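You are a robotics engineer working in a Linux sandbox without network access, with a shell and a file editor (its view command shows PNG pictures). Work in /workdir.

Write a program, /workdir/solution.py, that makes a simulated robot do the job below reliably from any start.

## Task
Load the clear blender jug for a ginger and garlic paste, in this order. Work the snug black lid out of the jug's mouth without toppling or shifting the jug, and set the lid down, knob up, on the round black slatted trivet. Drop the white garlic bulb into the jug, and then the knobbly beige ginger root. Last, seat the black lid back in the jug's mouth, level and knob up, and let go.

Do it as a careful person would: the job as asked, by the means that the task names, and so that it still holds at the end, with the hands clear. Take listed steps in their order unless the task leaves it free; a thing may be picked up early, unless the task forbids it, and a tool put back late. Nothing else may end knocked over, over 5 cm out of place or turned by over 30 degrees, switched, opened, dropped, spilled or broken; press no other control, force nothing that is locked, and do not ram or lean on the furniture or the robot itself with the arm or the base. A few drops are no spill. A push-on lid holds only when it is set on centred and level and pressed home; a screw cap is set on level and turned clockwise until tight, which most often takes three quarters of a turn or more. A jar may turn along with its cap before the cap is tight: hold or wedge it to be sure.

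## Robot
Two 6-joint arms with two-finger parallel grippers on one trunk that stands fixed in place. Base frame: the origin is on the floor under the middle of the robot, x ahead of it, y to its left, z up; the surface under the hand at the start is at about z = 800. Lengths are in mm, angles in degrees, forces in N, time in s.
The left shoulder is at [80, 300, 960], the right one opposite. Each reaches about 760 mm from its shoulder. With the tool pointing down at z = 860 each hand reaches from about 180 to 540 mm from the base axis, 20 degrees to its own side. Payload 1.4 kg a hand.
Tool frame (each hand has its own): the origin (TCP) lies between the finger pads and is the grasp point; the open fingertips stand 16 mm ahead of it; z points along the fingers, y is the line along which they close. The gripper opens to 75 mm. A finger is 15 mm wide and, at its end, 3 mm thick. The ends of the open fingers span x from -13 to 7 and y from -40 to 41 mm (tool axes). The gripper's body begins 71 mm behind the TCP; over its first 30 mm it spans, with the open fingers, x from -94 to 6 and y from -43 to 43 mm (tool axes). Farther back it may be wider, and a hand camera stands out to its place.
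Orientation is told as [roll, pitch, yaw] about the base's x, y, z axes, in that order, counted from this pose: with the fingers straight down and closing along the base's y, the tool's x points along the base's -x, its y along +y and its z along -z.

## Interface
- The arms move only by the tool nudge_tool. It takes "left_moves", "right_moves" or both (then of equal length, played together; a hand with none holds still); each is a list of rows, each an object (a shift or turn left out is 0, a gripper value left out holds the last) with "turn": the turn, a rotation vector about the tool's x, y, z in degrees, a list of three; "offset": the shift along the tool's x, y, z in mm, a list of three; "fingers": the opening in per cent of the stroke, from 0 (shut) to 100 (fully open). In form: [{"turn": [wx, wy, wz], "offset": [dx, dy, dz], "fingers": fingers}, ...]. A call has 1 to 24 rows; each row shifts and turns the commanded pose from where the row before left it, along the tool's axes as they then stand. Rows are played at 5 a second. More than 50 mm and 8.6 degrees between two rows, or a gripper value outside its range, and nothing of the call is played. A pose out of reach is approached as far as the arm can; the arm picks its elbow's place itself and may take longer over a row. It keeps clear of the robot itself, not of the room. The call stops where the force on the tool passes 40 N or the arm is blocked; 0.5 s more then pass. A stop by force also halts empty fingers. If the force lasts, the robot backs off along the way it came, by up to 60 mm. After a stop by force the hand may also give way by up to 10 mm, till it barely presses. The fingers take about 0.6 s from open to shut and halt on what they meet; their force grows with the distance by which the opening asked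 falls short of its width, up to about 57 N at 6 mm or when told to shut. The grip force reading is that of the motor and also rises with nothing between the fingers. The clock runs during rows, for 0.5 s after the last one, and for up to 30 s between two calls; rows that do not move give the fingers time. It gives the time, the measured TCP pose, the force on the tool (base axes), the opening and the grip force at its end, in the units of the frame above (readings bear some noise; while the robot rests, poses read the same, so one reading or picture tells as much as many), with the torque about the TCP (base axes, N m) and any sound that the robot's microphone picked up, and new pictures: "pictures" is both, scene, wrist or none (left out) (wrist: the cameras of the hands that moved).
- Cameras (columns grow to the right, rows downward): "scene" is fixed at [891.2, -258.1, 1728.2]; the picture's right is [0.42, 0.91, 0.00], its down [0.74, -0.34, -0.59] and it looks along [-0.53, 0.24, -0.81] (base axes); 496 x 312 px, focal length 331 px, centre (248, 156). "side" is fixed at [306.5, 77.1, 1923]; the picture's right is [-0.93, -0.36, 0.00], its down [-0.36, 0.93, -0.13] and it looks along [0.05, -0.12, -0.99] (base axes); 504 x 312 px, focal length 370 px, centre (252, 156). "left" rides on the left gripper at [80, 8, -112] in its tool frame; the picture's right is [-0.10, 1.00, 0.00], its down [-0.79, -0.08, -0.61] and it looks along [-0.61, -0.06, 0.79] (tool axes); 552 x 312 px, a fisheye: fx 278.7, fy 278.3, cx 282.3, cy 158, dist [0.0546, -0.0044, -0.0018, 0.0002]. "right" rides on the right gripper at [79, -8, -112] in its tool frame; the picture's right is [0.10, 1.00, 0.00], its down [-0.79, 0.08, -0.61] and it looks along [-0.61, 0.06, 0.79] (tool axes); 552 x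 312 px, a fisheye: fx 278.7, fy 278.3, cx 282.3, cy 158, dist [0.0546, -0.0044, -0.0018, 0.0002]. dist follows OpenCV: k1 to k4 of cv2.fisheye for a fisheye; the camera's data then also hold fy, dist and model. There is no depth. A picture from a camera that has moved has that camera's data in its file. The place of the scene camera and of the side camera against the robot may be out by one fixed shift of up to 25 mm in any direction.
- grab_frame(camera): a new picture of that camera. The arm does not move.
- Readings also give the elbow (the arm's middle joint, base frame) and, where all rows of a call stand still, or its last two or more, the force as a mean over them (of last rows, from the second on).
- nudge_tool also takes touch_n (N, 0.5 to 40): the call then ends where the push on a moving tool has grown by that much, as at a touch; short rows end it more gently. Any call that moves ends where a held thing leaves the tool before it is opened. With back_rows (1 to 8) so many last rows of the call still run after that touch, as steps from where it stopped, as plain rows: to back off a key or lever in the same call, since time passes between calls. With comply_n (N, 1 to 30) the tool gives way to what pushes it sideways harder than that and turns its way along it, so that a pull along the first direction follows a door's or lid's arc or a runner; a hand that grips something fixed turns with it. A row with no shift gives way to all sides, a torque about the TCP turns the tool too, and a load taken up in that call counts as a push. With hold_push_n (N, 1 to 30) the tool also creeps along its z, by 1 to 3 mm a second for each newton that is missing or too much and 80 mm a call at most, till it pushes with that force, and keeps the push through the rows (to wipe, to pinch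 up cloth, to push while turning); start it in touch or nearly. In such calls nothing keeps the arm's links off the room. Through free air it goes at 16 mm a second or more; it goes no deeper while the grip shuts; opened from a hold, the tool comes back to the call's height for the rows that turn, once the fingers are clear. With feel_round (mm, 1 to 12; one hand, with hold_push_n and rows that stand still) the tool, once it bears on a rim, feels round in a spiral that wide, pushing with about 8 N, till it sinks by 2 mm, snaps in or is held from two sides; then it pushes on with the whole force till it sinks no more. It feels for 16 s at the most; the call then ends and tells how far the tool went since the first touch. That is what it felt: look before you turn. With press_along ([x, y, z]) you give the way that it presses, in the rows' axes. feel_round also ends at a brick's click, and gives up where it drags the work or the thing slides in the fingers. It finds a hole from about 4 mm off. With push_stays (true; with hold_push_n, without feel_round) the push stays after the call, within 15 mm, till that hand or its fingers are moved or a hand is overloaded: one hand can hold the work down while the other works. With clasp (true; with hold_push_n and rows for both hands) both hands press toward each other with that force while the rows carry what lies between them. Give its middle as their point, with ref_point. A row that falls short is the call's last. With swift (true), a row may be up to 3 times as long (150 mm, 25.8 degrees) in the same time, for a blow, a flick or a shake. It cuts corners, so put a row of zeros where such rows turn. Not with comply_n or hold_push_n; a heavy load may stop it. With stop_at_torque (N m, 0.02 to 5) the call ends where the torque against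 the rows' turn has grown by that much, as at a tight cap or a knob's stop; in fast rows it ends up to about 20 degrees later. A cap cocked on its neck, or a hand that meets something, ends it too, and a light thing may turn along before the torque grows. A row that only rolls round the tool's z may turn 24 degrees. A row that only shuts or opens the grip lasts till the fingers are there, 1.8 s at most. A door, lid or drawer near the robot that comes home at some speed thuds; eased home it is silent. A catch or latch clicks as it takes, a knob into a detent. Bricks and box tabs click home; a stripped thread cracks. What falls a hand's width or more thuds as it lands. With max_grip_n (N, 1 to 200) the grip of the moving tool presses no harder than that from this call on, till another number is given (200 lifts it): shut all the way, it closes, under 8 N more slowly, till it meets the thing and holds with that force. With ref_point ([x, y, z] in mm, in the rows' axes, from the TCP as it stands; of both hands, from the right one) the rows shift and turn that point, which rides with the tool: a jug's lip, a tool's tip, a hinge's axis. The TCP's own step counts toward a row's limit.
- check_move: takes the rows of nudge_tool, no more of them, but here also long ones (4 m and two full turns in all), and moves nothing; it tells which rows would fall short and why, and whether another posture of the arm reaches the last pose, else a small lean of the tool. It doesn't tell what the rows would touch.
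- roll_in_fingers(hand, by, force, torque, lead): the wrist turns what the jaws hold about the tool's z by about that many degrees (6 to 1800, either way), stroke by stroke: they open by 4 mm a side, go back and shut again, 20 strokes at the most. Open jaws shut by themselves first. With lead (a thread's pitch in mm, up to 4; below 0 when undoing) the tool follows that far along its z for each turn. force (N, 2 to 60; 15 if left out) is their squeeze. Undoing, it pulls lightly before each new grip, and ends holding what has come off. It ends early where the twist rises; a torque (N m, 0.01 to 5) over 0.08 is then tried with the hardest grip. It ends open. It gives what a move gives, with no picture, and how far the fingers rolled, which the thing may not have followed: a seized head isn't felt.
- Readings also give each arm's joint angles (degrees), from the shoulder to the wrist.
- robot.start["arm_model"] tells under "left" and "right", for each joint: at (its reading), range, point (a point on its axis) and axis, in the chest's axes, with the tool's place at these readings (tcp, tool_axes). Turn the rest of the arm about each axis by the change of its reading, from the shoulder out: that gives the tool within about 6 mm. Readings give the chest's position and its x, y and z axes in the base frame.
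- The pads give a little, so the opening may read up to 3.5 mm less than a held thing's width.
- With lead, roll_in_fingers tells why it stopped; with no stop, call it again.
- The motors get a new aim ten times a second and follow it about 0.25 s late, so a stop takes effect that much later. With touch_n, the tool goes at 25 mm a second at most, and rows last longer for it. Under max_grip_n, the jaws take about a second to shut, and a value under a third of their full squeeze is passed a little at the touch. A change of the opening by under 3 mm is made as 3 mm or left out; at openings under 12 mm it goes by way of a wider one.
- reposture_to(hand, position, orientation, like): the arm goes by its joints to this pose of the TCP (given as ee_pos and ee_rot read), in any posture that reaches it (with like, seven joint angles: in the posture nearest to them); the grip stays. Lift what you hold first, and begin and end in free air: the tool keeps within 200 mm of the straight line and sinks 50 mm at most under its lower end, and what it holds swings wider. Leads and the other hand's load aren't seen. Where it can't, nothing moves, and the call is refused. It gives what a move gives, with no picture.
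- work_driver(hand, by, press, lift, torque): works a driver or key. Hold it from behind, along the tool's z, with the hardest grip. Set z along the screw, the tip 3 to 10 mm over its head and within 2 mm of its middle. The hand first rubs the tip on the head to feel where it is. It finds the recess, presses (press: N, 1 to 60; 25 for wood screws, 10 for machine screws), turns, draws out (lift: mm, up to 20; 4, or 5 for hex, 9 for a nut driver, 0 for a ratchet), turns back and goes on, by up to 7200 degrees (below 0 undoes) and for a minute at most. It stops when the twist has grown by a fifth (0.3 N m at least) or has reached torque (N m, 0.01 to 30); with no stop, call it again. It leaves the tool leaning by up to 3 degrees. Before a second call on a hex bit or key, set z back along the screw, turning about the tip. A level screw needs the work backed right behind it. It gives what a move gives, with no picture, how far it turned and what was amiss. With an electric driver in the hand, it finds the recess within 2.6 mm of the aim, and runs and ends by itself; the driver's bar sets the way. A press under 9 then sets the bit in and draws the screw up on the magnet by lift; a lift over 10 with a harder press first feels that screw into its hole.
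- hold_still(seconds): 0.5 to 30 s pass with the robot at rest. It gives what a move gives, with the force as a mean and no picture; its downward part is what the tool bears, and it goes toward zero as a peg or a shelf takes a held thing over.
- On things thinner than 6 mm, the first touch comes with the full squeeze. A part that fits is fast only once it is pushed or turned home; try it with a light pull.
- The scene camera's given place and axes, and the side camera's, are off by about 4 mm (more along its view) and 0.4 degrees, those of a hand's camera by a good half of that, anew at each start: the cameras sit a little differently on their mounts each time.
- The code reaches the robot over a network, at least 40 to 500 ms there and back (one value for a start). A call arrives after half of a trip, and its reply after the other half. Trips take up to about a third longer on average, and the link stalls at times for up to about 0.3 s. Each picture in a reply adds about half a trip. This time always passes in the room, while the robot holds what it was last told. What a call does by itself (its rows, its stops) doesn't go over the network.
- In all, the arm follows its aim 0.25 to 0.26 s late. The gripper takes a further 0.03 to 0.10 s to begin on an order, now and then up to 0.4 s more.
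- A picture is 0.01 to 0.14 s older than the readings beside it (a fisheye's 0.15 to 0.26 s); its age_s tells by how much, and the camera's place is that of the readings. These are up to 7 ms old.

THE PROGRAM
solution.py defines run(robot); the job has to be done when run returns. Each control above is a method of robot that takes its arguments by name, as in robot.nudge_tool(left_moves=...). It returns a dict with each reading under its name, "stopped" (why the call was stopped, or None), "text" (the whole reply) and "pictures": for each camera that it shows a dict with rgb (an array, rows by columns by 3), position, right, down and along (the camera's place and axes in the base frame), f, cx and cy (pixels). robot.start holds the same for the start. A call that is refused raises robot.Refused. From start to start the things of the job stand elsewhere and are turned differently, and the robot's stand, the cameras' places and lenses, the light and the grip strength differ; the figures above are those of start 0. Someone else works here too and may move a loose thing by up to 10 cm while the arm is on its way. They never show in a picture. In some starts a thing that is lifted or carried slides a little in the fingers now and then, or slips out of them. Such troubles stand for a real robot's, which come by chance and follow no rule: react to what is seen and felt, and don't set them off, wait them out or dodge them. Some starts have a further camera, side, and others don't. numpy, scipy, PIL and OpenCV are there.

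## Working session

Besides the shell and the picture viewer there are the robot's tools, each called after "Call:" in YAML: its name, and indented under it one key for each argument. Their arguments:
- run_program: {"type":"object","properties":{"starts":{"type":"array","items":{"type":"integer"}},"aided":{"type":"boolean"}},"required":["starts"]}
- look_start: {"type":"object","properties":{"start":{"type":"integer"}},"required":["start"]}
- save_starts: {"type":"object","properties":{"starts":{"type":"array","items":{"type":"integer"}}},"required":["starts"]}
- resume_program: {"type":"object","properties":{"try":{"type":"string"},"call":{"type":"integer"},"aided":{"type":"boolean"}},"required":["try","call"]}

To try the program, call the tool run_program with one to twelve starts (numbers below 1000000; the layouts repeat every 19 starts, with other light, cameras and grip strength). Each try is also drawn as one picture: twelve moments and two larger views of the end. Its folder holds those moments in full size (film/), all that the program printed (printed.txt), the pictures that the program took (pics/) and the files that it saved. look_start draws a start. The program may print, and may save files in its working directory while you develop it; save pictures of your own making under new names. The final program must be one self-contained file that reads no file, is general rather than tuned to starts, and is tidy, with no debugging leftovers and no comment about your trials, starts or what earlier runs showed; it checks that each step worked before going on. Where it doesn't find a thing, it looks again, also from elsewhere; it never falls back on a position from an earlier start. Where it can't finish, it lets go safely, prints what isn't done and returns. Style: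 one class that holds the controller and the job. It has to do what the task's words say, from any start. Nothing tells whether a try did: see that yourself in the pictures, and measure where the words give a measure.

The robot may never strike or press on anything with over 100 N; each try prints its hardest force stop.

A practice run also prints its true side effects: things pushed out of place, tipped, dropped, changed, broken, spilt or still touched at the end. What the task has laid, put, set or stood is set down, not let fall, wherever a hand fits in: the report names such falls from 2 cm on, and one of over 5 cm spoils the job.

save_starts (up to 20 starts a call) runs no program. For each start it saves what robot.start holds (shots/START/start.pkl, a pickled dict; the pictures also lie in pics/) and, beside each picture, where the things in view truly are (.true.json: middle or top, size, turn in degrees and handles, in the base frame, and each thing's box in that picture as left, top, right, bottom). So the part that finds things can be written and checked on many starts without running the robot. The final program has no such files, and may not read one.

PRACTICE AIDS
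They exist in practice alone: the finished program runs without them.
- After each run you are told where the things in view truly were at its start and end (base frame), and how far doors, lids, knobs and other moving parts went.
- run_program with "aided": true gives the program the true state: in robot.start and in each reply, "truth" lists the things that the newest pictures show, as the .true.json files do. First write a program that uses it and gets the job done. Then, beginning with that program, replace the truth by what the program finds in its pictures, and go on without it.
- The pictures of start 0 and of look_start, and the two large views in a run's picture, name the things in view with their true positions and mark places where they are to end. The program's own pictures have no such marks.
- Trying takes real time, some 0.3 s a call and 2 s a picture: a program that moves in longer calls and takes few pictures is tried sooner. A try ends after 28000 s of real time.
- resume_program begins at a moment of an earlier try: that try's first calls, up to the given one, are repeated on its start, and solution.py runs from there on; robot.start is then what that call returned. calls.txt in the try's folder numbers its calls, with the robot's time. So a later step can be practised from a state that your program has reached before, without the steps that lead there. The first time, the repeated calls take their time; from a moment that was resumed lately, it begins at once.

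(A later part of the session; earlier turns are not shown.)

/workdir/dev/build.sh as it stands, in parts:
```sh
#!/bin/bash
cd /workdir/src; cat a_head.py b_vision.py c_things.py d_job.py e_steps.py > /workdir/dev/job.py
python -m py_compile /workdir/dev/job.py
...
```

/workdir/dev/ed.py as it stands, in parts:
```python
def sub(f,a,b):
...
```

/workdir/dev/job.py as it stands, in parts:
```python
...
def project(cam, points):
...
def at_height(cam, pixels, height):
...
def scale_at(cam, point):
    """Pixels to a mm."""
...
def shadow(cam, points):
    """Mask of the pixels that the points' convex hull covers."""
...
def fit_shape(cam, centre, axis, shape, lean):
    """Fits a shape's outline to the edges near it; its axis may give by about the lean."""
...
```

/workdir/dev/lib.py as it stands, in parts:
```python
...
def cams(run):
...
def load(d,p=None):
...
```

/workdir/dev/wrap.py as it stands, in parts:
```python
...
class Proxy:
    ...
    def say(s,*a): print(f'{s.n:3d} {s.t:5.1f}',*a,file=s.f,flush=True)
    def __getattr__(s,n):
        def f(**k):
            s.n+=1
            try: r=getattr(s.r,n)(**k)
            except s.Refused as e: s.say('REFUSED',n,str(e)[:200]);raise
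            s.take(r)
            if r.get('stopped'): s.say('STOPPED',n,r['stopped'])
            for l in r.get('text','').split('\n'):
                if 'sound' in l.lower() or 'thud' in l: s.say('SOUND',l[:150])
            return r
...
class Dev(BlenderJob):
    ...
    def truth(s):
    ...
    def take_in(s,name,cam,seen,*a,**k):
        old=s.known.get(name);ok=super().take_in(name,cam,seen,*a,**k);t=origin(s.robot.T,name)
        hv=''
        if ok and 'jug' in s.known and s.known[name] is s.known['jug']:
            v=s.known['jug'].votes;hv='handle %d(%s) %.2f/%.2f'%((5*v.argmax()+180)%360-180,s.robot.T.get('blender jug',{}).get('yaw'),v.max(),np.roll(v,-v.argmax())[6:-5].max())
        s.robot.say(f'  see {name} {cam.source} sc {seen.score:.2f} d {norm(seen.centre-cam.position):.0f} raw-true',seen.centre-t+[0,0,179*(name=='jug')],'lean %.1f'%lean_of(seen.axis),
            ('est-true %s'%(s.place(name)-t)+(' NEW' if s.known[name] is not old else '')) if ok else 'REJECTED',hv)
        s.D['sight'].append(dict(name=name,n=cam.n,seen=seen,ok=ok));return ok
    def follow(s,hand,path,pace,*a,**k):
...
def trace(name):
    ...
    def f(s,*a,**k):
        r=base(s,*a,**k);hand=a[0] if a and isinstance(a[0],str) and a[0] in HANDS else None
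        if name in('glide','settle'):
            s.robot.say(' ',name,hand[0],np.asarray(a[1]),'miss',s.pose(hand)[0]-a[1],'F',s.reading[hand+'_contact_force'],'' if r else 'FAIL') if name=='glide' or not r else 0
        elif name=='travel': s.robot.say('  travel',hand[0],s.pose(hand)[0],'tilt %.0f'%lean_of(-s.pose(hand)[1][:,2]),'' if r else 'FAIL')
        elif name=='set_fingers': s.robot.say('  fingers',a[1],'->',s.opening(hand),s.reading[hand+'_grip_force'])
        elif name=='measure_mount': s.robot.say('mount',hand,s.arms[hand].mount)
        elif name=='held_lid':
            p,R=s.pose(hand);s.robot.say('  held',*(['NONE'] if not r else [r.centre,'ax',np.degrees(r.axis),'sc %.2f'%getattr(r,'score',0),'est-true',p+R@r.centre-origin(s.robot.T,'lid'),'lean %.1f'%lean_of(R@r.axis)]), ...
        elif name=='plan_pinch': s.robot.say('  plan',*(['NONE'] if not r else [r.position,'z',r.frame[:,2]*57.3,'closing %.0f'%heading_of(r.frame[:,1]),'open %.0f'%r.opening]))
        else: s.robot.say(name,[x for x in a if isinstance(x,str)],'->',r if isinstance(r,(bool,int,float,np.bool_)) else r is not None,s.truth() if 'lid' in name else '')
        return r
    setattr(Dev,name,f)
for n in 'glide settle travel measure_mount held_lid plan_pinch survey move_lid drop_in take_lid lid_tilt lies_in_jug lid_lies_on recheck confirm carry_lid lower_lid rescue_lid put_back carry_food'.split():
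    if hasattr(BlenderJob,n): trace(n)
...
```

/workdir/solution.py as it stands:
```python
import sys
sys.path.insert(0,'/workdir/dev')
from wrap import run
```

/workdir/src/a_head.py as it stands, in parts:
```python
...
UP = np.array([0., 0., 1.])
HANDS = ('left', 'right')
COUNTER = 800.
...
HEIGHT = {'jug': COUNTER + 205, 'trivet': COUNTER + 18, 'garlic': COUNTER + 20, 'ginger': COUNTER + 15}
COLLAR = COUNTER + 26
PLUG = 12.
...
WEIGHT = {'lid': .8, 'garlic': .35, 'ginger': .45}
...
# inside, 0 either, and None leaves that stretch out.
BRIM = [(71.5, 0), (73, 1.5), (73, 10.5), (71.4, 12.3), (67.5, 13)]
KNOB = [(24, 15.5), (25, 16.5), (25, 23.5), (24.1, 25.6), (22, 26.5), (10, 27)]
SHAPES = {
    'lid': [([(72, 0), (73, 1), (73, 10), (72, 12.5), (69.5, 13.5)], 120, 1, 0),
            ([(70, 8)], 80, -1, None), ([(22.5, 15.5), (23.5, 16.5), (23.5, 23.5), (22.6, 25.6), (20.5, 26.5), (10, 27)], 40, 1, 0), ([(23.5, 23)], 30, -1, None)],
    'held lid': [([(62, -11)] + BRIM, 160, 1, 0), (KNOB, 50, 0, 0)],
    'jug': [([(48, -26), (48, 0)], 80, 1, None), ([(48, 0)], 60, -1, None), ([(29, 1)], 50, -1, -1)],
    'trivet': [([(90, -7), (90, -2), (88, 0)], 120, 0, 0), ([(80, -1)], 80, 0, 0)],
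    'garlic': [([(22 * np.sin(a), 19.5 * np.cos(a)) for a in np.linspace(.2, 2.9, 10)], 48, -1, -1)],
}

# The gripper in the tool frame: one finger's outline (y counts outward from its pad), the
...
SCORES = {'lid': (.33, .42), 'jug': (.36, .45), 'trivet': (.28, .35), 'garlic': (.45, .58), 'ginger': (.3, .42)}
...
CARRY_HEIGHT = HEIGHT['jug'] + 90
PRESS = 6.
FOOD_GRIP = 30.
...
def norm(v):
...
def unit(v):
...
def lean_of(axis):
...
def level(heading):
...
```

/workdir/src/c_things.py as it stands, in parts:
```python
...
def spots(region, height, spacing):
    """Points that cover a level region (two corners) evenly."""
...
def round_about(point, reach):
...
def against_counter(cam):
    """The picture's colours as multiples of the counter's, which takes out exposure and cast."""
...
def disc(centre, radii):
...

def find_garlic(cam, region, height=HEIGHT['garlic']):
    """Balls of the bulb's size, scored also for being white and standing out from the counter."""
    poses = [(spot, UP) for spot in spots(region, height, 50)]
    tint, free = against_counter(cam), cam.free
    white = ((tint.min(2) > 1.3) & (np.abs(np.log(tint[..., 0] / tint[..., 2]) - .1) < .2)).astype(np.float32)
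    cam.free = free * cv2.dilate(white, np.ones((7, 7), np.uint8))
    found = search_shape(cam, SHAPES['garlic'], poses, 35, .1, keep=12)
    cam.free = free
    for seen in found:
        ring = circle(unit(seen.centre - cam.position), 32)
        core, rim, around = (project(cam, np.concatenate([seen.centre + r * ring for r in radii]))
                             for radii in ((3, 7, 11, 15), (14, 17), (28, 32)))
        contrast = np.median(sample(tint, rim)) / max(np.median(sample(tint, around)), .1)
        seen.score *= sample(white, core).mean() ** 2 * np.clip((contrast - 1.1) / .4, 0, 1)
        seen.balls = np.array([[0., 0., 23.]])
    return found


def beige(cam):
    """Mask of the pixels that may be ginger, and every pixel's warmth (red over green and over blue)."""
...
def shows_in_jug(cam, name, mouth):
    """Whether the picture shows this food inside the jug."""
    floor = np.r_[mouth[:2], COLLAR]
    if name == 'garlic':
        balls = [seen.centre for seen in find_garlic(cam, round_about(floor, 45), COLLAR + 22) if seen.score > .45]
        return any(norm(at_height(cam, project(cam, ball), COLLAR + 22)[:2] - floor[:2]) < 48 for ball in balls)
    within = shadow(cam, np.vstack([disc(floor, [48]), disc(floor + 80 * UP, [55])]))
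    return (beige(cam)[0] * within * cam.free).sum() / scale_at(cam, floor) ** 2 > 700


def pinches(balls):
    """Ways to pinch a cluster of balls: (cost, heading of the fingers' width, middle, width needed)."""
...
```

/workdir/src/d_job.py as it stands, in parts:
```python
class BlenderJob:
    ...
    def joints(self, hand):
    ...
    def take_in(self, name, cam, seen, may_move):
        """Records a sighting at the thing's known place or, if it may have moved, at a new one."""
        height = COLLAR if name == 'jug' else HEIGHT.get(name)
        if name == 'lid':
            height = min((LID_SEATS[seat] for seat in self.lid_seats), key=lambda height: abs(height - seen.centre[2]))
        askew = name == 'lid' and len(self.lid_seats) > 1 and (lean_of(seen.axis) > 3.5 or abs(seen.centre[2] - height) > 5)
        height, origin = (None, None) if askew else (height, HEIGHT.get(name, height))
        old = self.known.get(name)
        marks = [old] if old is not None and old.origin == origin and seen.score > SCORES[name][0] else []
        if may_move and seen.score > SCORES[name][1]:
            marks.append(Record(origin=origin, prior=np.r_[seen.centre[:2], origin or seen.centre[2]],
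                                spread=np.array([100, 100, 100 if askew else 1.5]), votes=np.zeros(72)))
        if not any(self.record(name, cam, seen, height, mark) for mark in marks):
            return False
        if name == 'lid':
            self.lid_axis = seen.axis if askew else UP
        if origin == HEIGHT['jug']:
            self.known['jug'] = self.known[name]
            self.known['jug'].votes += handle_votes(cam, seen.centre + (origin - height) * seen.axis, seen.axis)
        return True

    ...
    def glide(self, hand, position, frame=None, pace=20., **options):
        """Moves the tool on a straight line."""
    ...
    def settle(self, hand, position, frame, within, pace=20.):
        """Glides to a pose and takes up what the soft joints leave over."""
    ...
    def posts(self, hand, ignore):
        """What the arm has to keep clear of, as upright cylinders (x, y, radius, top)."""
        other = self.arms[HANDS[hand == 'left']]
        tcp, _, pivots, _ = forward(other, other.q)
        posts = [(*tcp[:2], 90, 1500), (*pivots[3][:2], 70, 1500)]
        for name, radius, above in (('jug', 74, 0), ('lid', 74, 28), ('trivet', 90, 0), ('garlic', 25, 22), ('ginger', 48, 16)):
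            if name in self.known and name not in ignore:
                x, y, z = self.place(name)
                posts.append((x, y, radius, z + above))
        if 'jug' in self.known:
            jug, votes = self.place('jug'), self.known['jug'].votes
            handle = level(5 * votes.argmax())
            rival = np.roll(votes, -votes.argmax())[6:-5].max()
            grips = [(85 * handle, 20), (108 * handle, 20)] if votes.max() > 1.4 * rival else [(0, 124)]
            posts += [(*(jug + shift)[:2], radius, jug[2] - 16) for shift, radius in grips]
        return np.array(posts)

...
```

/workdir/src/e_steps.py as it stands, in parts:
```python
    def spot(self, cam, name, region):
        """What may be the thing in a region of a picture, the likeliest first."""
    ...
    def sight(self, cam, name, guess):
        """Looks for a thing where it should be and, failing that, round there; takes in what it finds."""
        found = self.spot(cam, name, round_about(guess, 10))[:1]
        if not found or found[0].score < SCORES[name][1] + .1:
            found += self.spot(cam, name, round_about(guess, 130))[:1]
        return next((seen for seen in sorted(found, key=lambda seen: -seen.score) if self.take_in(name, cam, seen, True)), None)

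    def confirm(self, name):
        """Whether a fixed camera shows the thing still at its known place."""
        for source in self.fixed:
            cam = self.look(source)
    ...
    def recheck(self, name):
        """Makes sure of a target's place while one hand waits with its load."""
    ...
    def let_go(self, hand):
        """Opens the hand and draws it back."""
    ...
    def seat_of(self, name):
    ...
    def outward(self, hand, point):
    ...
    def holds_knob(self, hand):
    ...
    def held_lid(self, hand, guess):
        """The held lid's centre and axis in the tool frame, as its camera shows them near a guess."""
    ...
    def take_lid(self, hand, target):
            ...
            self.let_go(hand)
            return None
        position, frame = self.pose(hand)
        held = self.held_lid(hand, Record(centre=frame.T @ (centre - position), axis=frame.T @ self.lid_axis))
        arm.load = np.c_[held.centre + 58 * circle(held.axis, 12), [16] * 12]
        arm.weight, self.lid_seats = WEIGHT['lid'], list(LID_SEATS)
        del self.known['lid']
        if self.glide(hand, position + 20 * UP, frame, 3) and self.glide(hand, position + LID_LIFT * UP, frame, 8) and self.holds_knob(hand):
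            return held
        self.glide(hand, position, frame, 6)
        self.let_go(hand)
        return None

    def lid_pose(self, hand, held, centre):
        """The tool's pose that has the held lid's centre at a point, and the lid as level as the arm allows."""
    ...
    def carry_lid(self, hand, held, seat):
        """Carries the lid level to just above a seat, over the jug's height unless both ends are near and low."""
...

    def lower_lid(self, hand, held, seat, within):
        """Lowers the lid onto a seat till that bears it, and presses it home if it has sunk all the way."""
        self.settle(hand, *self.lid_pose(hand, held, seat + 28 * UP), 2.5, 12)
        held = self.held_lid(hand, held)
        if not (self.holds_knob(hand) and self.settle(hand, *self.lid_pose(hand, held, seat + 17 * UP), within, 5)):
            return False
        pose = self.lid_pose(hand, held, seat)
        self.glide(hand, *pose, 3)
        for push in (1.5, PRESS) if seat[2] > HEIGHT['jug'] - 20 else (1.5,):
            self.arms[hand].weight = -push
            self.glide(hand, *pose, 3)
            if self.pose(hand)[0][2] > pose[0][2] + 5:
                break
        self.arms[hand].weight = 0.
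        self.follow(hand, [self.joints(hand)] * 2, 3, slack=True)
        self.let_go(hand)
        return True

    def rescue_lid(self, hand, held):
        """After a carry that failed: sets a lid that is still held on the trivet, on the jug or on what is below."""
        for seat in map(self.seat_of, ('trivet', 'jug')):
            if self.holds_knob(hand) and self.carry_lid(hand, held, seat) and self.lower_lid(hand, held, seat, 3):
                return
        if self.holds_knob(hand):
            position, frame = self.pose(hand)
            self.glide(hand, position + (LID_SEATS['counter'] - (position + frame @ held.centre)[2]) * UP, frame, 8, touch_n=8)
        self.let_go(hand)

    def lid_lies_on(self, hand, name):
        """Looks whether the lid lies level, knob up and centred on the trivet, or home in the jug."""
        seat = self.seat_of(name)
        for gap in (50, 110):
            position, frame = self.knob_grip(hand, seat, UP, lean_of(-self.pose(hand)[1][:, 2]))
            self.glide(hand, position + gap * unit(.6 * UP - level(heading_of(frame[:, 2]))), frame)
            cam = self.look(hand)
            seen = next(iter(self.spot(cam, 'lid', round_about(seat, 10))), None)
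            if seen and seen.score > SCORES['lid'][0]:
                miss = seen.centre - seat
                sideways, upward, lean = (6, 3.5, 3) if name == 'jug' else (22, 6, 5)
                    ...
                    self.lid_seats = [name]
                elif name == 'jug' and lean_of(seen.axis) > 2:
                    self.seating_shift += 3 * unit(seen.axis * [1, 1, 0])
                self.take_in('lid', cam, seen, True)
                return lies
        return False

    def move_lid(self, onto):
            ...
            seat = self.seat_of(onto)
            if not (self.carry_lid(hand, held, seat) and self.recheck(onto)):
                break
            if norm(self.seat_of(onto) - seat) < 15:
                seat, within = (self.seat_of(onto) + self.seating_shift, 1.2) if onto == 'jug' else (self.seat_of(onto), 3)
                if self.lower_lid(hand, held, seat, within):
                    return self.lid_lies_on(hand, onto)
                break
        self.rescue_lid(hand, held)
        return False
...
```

```bash
cd /workdir/dev; python - <<'E'
from ed import sub
sub('a_head.py',"COLLAR = COUNTER + 26","COLLAR = COUNTER + 28")
sub('a_head.py',"""BRIM = [(71.5, 0), (73, 1.5), (73, 10.5), (71.4, 12.3), (67.5, 13)]
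KNOB = [(24, 15.5), (25, 16.5), (25, 23.5), (24.1, 25.6), (22, 26.5), (10, 27)]
SHAPES = {
    'lid': [([(72, 0), (73, 1), (73, 10), (72, 12.5), (69.5, 13.5)], 120, 1, 0),
            ([(70, 8)], 80, -1, None), ([(22.5, 15.5), (23.5, 16.5), (23.5, 23.5), (22.6, 25.6), (20.5, 26.5), (10, 27)], 40, 1, 0), ([(23.5, 23)], 30, -1, None)],
    'held lid': [([(62, -11)] + BRIM, 160, 1, 0), (KNOB, 50, 0, 0)],
    'jug': [([(48, -26), (48, 0)], 80, 1, None), ([(48, 0)], 60, -1, None), ([(29, 1)], 50, -1, -1)],
""","""SHAPES = {
    'lid': [([(72, 0), (73, 1), (73, 10), (72, 12.5), (69.5, 13.5)], 120, 1, 0),
            ([(70, 8)], 80, -1, None),
            ([(22.5, 15.5), (23.5, 16.5), (23.5, 23.5), (22.6, 25.6), (20.5, 26.5), (10, 27)], 40, 1, 0),
            ([(23.5, 23)], 30, -1, None)],
    'held lid': [([(62, -11), (71.5, 0), (73, 1.5), (73, 10.5), (71.4, 12.3), (67.5, 13)], 160, 1, 0),
                 ([(24, 15.5), (25, 16.5), (25, 23.5), (24.1, 25.6), (22, 26.5), (10, 27)], 50, 0, 0)],
    'jug': [([(50.5, -28), (47.5, 0)], 80, 1, None), ([(47.5, 0)], 60, -1, None), ([(29.5, .5)], 50, -1, -1)],
""")
sub('c_things.py','''def find_garlic(cam, region, height=HEIGHT['garlic']):
    """Balls of the bulb's size, scored also for being white and standing out from the counter."""
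    poses = [(spot, UP) for spot in spots(region, height, 50)]
    tint, free = against_counter(cam), cam.free
    white = ((tint.min(2) > 1.3) & (np.abs(np.log(tint[..., 0] / tint[..., 2]) - .1) < .2)).astype(np.float32)
''','''def whiter(tint, times):
    """Mask of the pixels without colour that are so many times as bright as the counter."""
    return ((tint.min(2) > times) & (np.abs(np.log(tint[..., 0] / tint[..., 2]) - .1) < .2)).astype(np.float32)


def find_garlic(cam, region):
    """Balls of the bulb's size, scored also for being white and standing out from the counter."""
    poses = [(spot, UP) for spot in spots(region, HEIGHT['garlic'], 50)]
    tint, free = against_counter(cam), cam.free
    white = whiter(tint, 1.3)
''')
sub('c_things.py','''    floor = np.r_[mouth[:2], COLLAR]
    if name == 'garlic':
        balls = [seen.centre for seen in find_garlic(cam, round_about(floor, 45), COLLAR + 22) if seen.score > .45]
        return any(norm(at_height(cam, project(cam, ball), COLLAR + 22)[:2] - floor[:2]) < 48 for ball in balls)
    within = shadow(cam, np.vstack([disc(floor, [48]), disc(floor + 80 * UP, [55])]))
    return (beige(cam)[0] * within * cam.free).sum() / scale_at(cam, floor) ** 2 > 700
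''','''    floor = np.r_[mouth[:2], COLLAR]
    if name == 'garlic':
        hub = shadow(cam, disc(floor, [33]))
        mask, depth, area = whiter(against_counter(cam), 1.5) * (1 - hub), 45, 350
    else:
        mask, depth, area = beige(cam)[0], 70, 1000
    within = shadow(cam, np.vstack([disc(floor, [48]), disc(floor + depth * UP, [54])]))
    return (mask * within * cam.free).sum() > area * scale_at(cam, floor) ** 2
''')
sub('d_job.py',"""        if origin == HEIGHT['jug']:
""","""        if name == 'jug' or (name == 'lid' and self.lid_seats == ['jug']):
""")
sub('d_job.py',"""            handle = level(5 * votes.argmax())
            rival = np.roll(votes, -votes.argmax())[6:-5].max()
            grips = [(85 * handle, 20), (108 * handle, 20)] if votes.max() > 1.4 * rival else [(0, 124)]
            posts += [(*(jug + shift)[:2], radius, jug[2] - 16) for shift, radius in grips]
""","""            handles = np.flatnonzero(votes > votes.max() - .2)
            posts += [(*(jug + 100 * level(5 * index))[:2], 24, jug[2] - 16) for index in handles]
""")
sub('e_steps.py',"""        found = self.spot(cam, name, round_about(guess, 10))[:1]
        if not found or found[0].score < SCORES[name][1] + .1:
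            found += self.spot(cam, name, round_about(guess, 130))[:1]
        return next((seen for seen in sorted(found, key=lambda seen: -seen.score) if self.take_in(name, cam, seen, True)), None)
""","""        found = self.spot(cam, name, round_about(guess, 10))[:1]
        if not found or found[0].score < SCORES[name][1] + .1:
            found += self.spot(cam, name, round_about(guess, 130))[:1]
        found.sort(key=lambda seen: -seen.score)
        rivals = [(seen, False) for seen in found if len(found) > 1 and seen.score > found[0].score - .12]
        options = rivals + [(seen, True) for seen in found]
        return next((seen for seen, may_move in options if self.take_in(name, cam, seen, may_move)), None)
""")
sub('e_steps.py',"""            return held
        self.glide(hand, position, frame, 6)
        self.let_go(hand)
        return None
""","""            return held
        if self.holds_knob(hand):
            self.glide(hand, position, frame, 6)
        self.let_go(hand)
        return None
""")
s=open('/workdir/src/e_steps.py').read()
a=s.index("    def lower_lid(");b=s.index("    def rescue_lid(")
s=s[:a]+'''    def push_lid(self, hand, held, seat, push):
        """Lowers the lid to a seat and bears down on it. Gives its height over the seat and its axis."""
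        pose = self.lid_pose(hand, held, seat)
        if self.arms[hand].weight > 0:
            self.glide(hand, *pose, 3)
        self.arms[hand].weight = -push
        self.glide(hand, *pose, 3)
        held = self.held_lid(hand, held)
        position, frame = self.pose(hand)
        return (position + frame @ held.centre - seat)[2], frame @ held.axis

    def lower_lid(self, hand, held, name):
        """Sets the lid on the trivet or presses it into the jug's mouth, and lets go once that bears it."""
        arm, seat = self.arms[hand], self.seat_of(name)
        self.glide(hand, *self.lid_pose(hand, held, seat + 28 * UP), 12)
        for side in (0, 180, 90, 270, 0, None):
            held, target = self.held_lid(hand, held), seat + self.seating_shift * (name == 'jug')
            above = self.lid_pose(hand, held, target + 18 * UP)
            if not (self.holds_knob(hand) and self.settle(hand, *above, 1.2 if name == 'jug' else 3, 5)):
                return False
            height, axis = self.push_lid(hand, held, target, TOUCH)
            if height > -7 and (name == 'trivet' or height < 4 or side is None):
                break
            arm.weight = WEIGHT['lid']
            self.glide(hand, *self.lid_pose(hand, held, target + 22 * UP), 5)
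            if height < 0:
                return False
            # A lid that has caught on the rim dips toward the mouth.
            cocked = lean_of(axis) > 2.5
            self.seating_shift = self.seating_shift + 3 * unit(axis * [1, 1, 0]) if cocked else 4 * level(self.outward(hand, seat) + side)
        if name == 'jug' and height < 4:
            self.push_lid(hand, held, target, PRESS)
        arm.weight = 0.
        self.follow(hand, [self.joints(hand)] * 2, 3, slack=True)
        self.let_go(hand)
        return True

'''+s[b:]
open('/workdir/src/e_steps.py','w').write(s)
sub('e_steps.py',"""        for seat in map(self.seat_of, ('trivet', 'jug')):
            if self.holds_knob(hand) and self.carry_lid(hand, held, seat) and self.lower_lid(hand, held, seat, 3):""","""        for name in ('trivet', 'jug'):
            if self.holds_knob(hand) and self.carry_lid(hand, held, self.seat_of(name)) and self.lower_lid(hand, held, name):""")
sub('e_steps.py',"""            if not (self.carry_lid(hand, held, seat) and self.recheck(onto)):
                break
            if norm(self.seat_of(onto) - seat) < 15:
                seat, within = (self.seat_of(onto) + self.seating_shift, 1.2) if onto == 'jug' else (self.seat_of(onto), 3)
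                if self.lower_lid(hand, held, seat, within):
                    return self.lid_lies_on(hand, onto)
                break
""","""            if not (self.holds_knob(hand) and self.carry_lid(hand, held, seat) and self.recheck(onto)):
                break
            if norm(self.seat_of(onto) - seat) < 15 and self.lower_lid(hand, held, onto):
                return self.lid_lies_on(hand, onto)
""")
sub('e_steps.py',"""                elif name == 'jug' and lean_of(seen.axis) > 2:
                    self.seating_shift += 3 * unit(seen.axis * [1, 1, 0])
""","")
sub('a_head.py',"PRESS = 6.","TOUCH, PRESS = 1.5, 5.")
sub('/workdir/dev/wrap.py',"v.max(),np.roll(v,-v.argmax())[6:-5].max())","v.max(),np.roll(v,-v.argmax())[6:-5].max())+' deficit %.2f n %d'%(v.max()-v[(int(round(s.robot.T['blender jug']['yaw']/5))+np.arange(-1,2))%72].max(),(v>v.max()-.2).sum())")
sub('/workdir/dev/wrap.py',"        elif name=='plan_pinch'","        elif name=='push_lid': s.robot.say('  push',a[3],'height %.1f'%r[0],'axis',np.degrees(r[1][:2]),'shift',s.seating_shift,s.truth())\n        elif name=='plan_pinch'")
sub('/workdir/dev/wrap.py',"held_lid plan_pinch","held_lid push_lid plan_pinch")
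sub('/workdir/dev/wrap.py',"s.say('STOPPED',n,r['stopped'])","s.say('STOPPED',r['stopped'][:90],r['left_grip_width'],r['right_grip_width'])")
sub('/workdir/dev/wrap.py',"[0,0,179*(name=='jug')]","[0,0,177*(name=='jug')]")
E
./build.sh
cat > t8.py <<'E'
from h5 import *
R={}
for run in sorted(os.path.basename(f) for p in ['010','011','012'] for f in glob.glob(f'/workdir/runs/{p}*')):
    D=cams(run)
    for d in D['cams']:
        P=d['places']
        if 'lid' in P and 'trivet' in P and P['lid'][2]<840 and d.get('w',75)>70:
            v=P['trivet']-d['position'];el=90-lean_of(unit(-v))
            if d['source'] in HANDS and (norm(v)>380 or unit(v)@d['axes'][2]<.8): continue
            cam=load(d);cam.free=cam.free*(1-shadow(cam,np.vstack([disc(P['lid']+h*UP,[75]) for h in (0,13)])))
            key=d['source'] if d['source'] not in HANDS else 'el<22' if el<22 else 'el<42' if el<42 else 'high'
            s=fit_shape(cam,P['trivet'],UP,SHAPES['trivet'],1.).score
            o=[fit_shape(cam,P['trivet']+30*level(h),UP,SHAPES['trivet'],1.) for h in range(0,360,60)]
            R.setdefault(key,[]).append((s,max([0]+[x.score for x in o if norm(at_height(cam,project(cam,x.centre),818)-P['trivet'])>15])))
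for k,a in R.items():
    a=np.array(a);print(k,len(a),'true',(100*np.percentile(a[:,0],[0,10,50,100])),'false',100*np.percentile(a[:,1],[0,50,90,100]))
E
python t8.py
```

```text
scene 45 true [34.6 38.4 56.5 68.2] false [26.9 34.1 38.8 41.4]
side 24 true [38.4 42.4 57.4 65.7] false [30.6 34.8 37.  37.5]
high 14 true [18.6 36.9 54.6 61.5] false [17.3 21.2 26.2 27.1]
el<42 16 true [12.7 16.3 22.7 36.9] false [ 9.2 15.5 20.2 22.8]
el<22 20 true [10.7 14.2 18.4 39.7] false [ 8.8 15.3 29.3 37.2]
```

```bash
cd /workdir; ls; wc -l src/*; cat dev/build.sh; cat dev/wrap.py
```

```text
dev
pics
runs
shots
solution.py
src
start0
summ.py
  172 src/a_head.py
  213 src/b_vision.py
  169 src/c_things.py
  334 src/d_job.py
  427 src/e_steps.py
 1315 total
#!/bin/bash
cd /workdir/src; cat a_head.py b_vision.py c_things.py d_job.py e_steps.py > /workdir/dev/job.py
python -m py_compile /workdir/dev/job.py
if [ "$1" = final ]; then cp /workdir/dev/job.py /workdir/solution.py; else printf "import sys\nsys.path.insert(0,'/workdir/dev')\nfrom wrap import run\n" > /workdir/solution.py; fi
import job,pickle,traceback,time,numpy as np
from job import *
np.set_printoptions(precision=1,suppress=True,linewidth=250)
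NAMES={'lid':'blender lid','trivet':'trivet','garlic':'garlic bulb','ginger':'ginger root','jug':'blender jug'}
def origin(T,name):
    t=T.get(NAMES['lid' if name=='held' else name])
    if t is None: return np.full(3,np.nan)
    if name in('lid','held'): return np.array(t['handles'][0])*.0+np.array(t['centre'])+(np.array(t['centre'])-t['handles'][0])*.5*0-[0,0,7.4]
    if name=='jug':
        a=np.radians(t['yaw']);return np.array(t['centre'])-25*np.array([np.cos(a),np.sin(a),0])+[0,0,102.5]
    return np.array(t['centre'])+[0,0,9 if name=='trivet' else 0]
class Proxy:
    def __init__(s,robot): s.r=robot;s.start=robot.start;s.Refused=robot.Refused;s.n=0;s.T={};s.t=0;s.take(robot.start);s.f=open('log.txt','w')
    def take(s,r):
        s.t=r.get('time',s.t)
        for t in r.get('truth') or []: s.T[t['name']]=t
    def say(s,*a): print(f'{s.n:3d} {s.t:5.1f}',*a,file=s.f,flush=True)
    def __getattr__(s,n):
        def f(**k):
            s.n+=1
            try: r=getattr(s.r,n)(**k)
            except s.Refused as e: s.say('REFUSED',n,str(e)[:200]);raise
            s.take(r)
            if r.get('stopped'): s.say('STOPPED',r['stopped'][:90],r['left_grip_width'],r['right_grip_width'])
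            for l in r.get('text','').split('\n'):
                if 'sound' in l.lower() or 'thud' in l: s.say('SOUND',l[:150])
            return r
        return f
class Dev(BlenderJob):
    def __init__(s,robot):
        s.D=dict(sight=[],moves=[],cams=[],held=[]);s.depth=0;super().__init__(robot)
    def truth(s):
        T=s.robot.T;return ' '.join(f"{k}:{origin(T,k)}/{T[n].get('tilt')}".replace('. ',' ') for k,n in NAMES.items() if n in T and k in('lid','jug'))
    def look(s,source):
        cam=super().look(source);cam.n=s.robot.n
        d={k:v for k,v in vars(cam).items() if k not in('rgb','edges','power','free')};d['T']=dict(s.robot.T)
        if source in HANDS: d['pose']=s.pose(source);d['w']=s.opening(source);d['lag']=s.arms[source].command-s.arms[source].q
        d['places']={k:s.place(k) for k in s.known};s.D['cams'].append(d)
        return cam
    def take_in(s,name,cam,seen,*a,**k):
        old=s.known.get(name);ok=super().take_in(name,cam,seen,*a,**k);t=origin(s.robot.T,name)
        hv=''
        if ok and 'jug' in s.known and s.known[name] is s.known['jug']:
            v=s.known['jug'].votes;hv='handle %d(%s) %.2f/%.2f'%((5*v.argmax()+180)%360-180,s.robot.T.get('blender jug',{}).get('yaw'),v.max(),np.roll(v,-v.argmax())[6:-5].max())+' deficit %.2f n %d'%(v.max()-v[(int(round(s.robot.T['blender jug']['yaw']/5))+np.arange(-1,2))%72].max(),(v>v.max()-.2).sum())
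        s.robot.say(f'  see {name} {cam.source} sc {seen.score:.2f} d {norm(seen.centre-cam.position):.0f} raw-true',seen.centre-t+[0,0,177*(name=='jug')],'lean %.1f'%lean_of(seen.axis),
            ('est-true %s'%(s.place(name)-t)+(' NEW' if s.known[name] is not old else '')) if ok else 'REJECTED',hv)
        s.D['sight'].append(dict(name=name,n=cam.n,seen=seen,ok=ok));return ok
    def follow(s,hand,path,pace,*a,**k):
        arm=s.arms[hand];q0,c0,sy=arm.q,arm.command,arm.synced;want=path[-1]-s.error(hand,path[-1]-s.error(hand))
        ok=super().follow(hand,path,pace,*a,**k)
        s.D['moves'].append(dict(hand=hand,q0=q0,c0=c0,want=want,cmd=arm.command,q=arm.q,synced=sy and ok,path=np.array(path),pace=pace,F=s.reading[hand+'_contact_force'],Tq=s.reading[hand+'_wrist_torque'],weight=getattr(arm,'weight',0),n=s.robot.n,load=s.opening(hand)<55))
        return ok
    def set_fingers(s,hand,opening,**k):
        food=k.get('max_grip_n')==FOOD_GRIP and SNAP
        if food: s.look(hand);s.D['cams'][-1]['tag']='pre'
        super().set_fingers(hand,opening,**k)
        if food: s.look(hand);s.D['cams'][-1]['tag']='post'
        s.robot.say('  fingers',round(opening),'->',s.opening(hand),s.reading[hand+'_grip_force'])
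SNAP=True
def trace(name):
    base=getattr(BlenderJob,name)
    def f(s,*a,**k):
        r=base(s,*a,**k);hand=a[0] if a and isinstance(a[0],str) and a[0] in HANDS else None
        if name in('glide','settle'):
            s.robot.say(' ',name,hand[0],np.asarray(a[1]),'miss',s.pose(hand)[0]-a[1],'F',s.reading[hand+'_contact_force'],'' if r else 'FAIL') if name=='glide' or not r else 0
        elif name=='travel': s.robot.say('  travel',hand[0],s.pose(hand)[0],'tilt %.0f'%lean_of(-s.pose(hand)[1][:,2]),'' if r else 'FAIL')
        elif name=='set_fingers': s.robot.say('  fingers',a[1],'->',s.opening(hand),s.reading[hand+'_grip_force'])
        elif name=='measure_mount': s.robot.say('mount',hand,s.arms[hand].mount)
        elif name=='held_lid':
            p,R=s.pose(hand);s.robot.say('  held',*(['NONE'] if not r else [r.centre,'ax',np.degrees(r.axis),'sc %.2f'%getattr(r,'score',0),'est-true',p+R@r.centre-origin(s.robot.T,'lid'),'lean %.1f'%lean_of(R@r.axis)]),s.truth())
        elif name=='push_lid': s.robot.say('  push',a[3],'height %.1f'%r[0],'axis',np.degrees(r[1][:2]),'shift',s.seating_shift,s.truth())
        elif name=='plan_pinch': s.robot.say('  plan',*(['NONE'] if not r else [r.position,'z',r.frame[:,2]*57.3,'closing %.0f'%heading_of(r.frame[:,1]),'open %.0f'%r.opening]))
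        else: s.robot.say(name,[x for x in a if isinstance(x,str)],'->',r if isinstance(r,(bool,int,float,np.bool_)) else r is not None,s.truth() if 'lid' in name else '')
        return r
    setattr(Dev,name,f)
for n in 'glide settle travel measure_mount held_lid push_lid plan_pinch survey move_lid drop_in take_lid lid_tilt lies_in_jug lid_lies_on recheck confirm carry_lid lower_lid rescue_lid put_back carry_food'.split():
    if hasattr(BlenderJob,n): trace(n)
def run(robot):
    P=Proxy(robot);J=Dev(P);t=time.process_time()
    try: J.run()
    except Exception: P.say(traceback.format_exc());print(traceback.format_exc()[-600:])
    P.say('END cpu %.0f'%(time.process_time()-t),'err',J.error('left'),J.error('right'))
    J.D['model']=robot.start['arm_model'];J.D['mount']={h:J.arms[h].mount for h in HANDS};pickle.dump(J.D,open('log.pkl','wb'))
```

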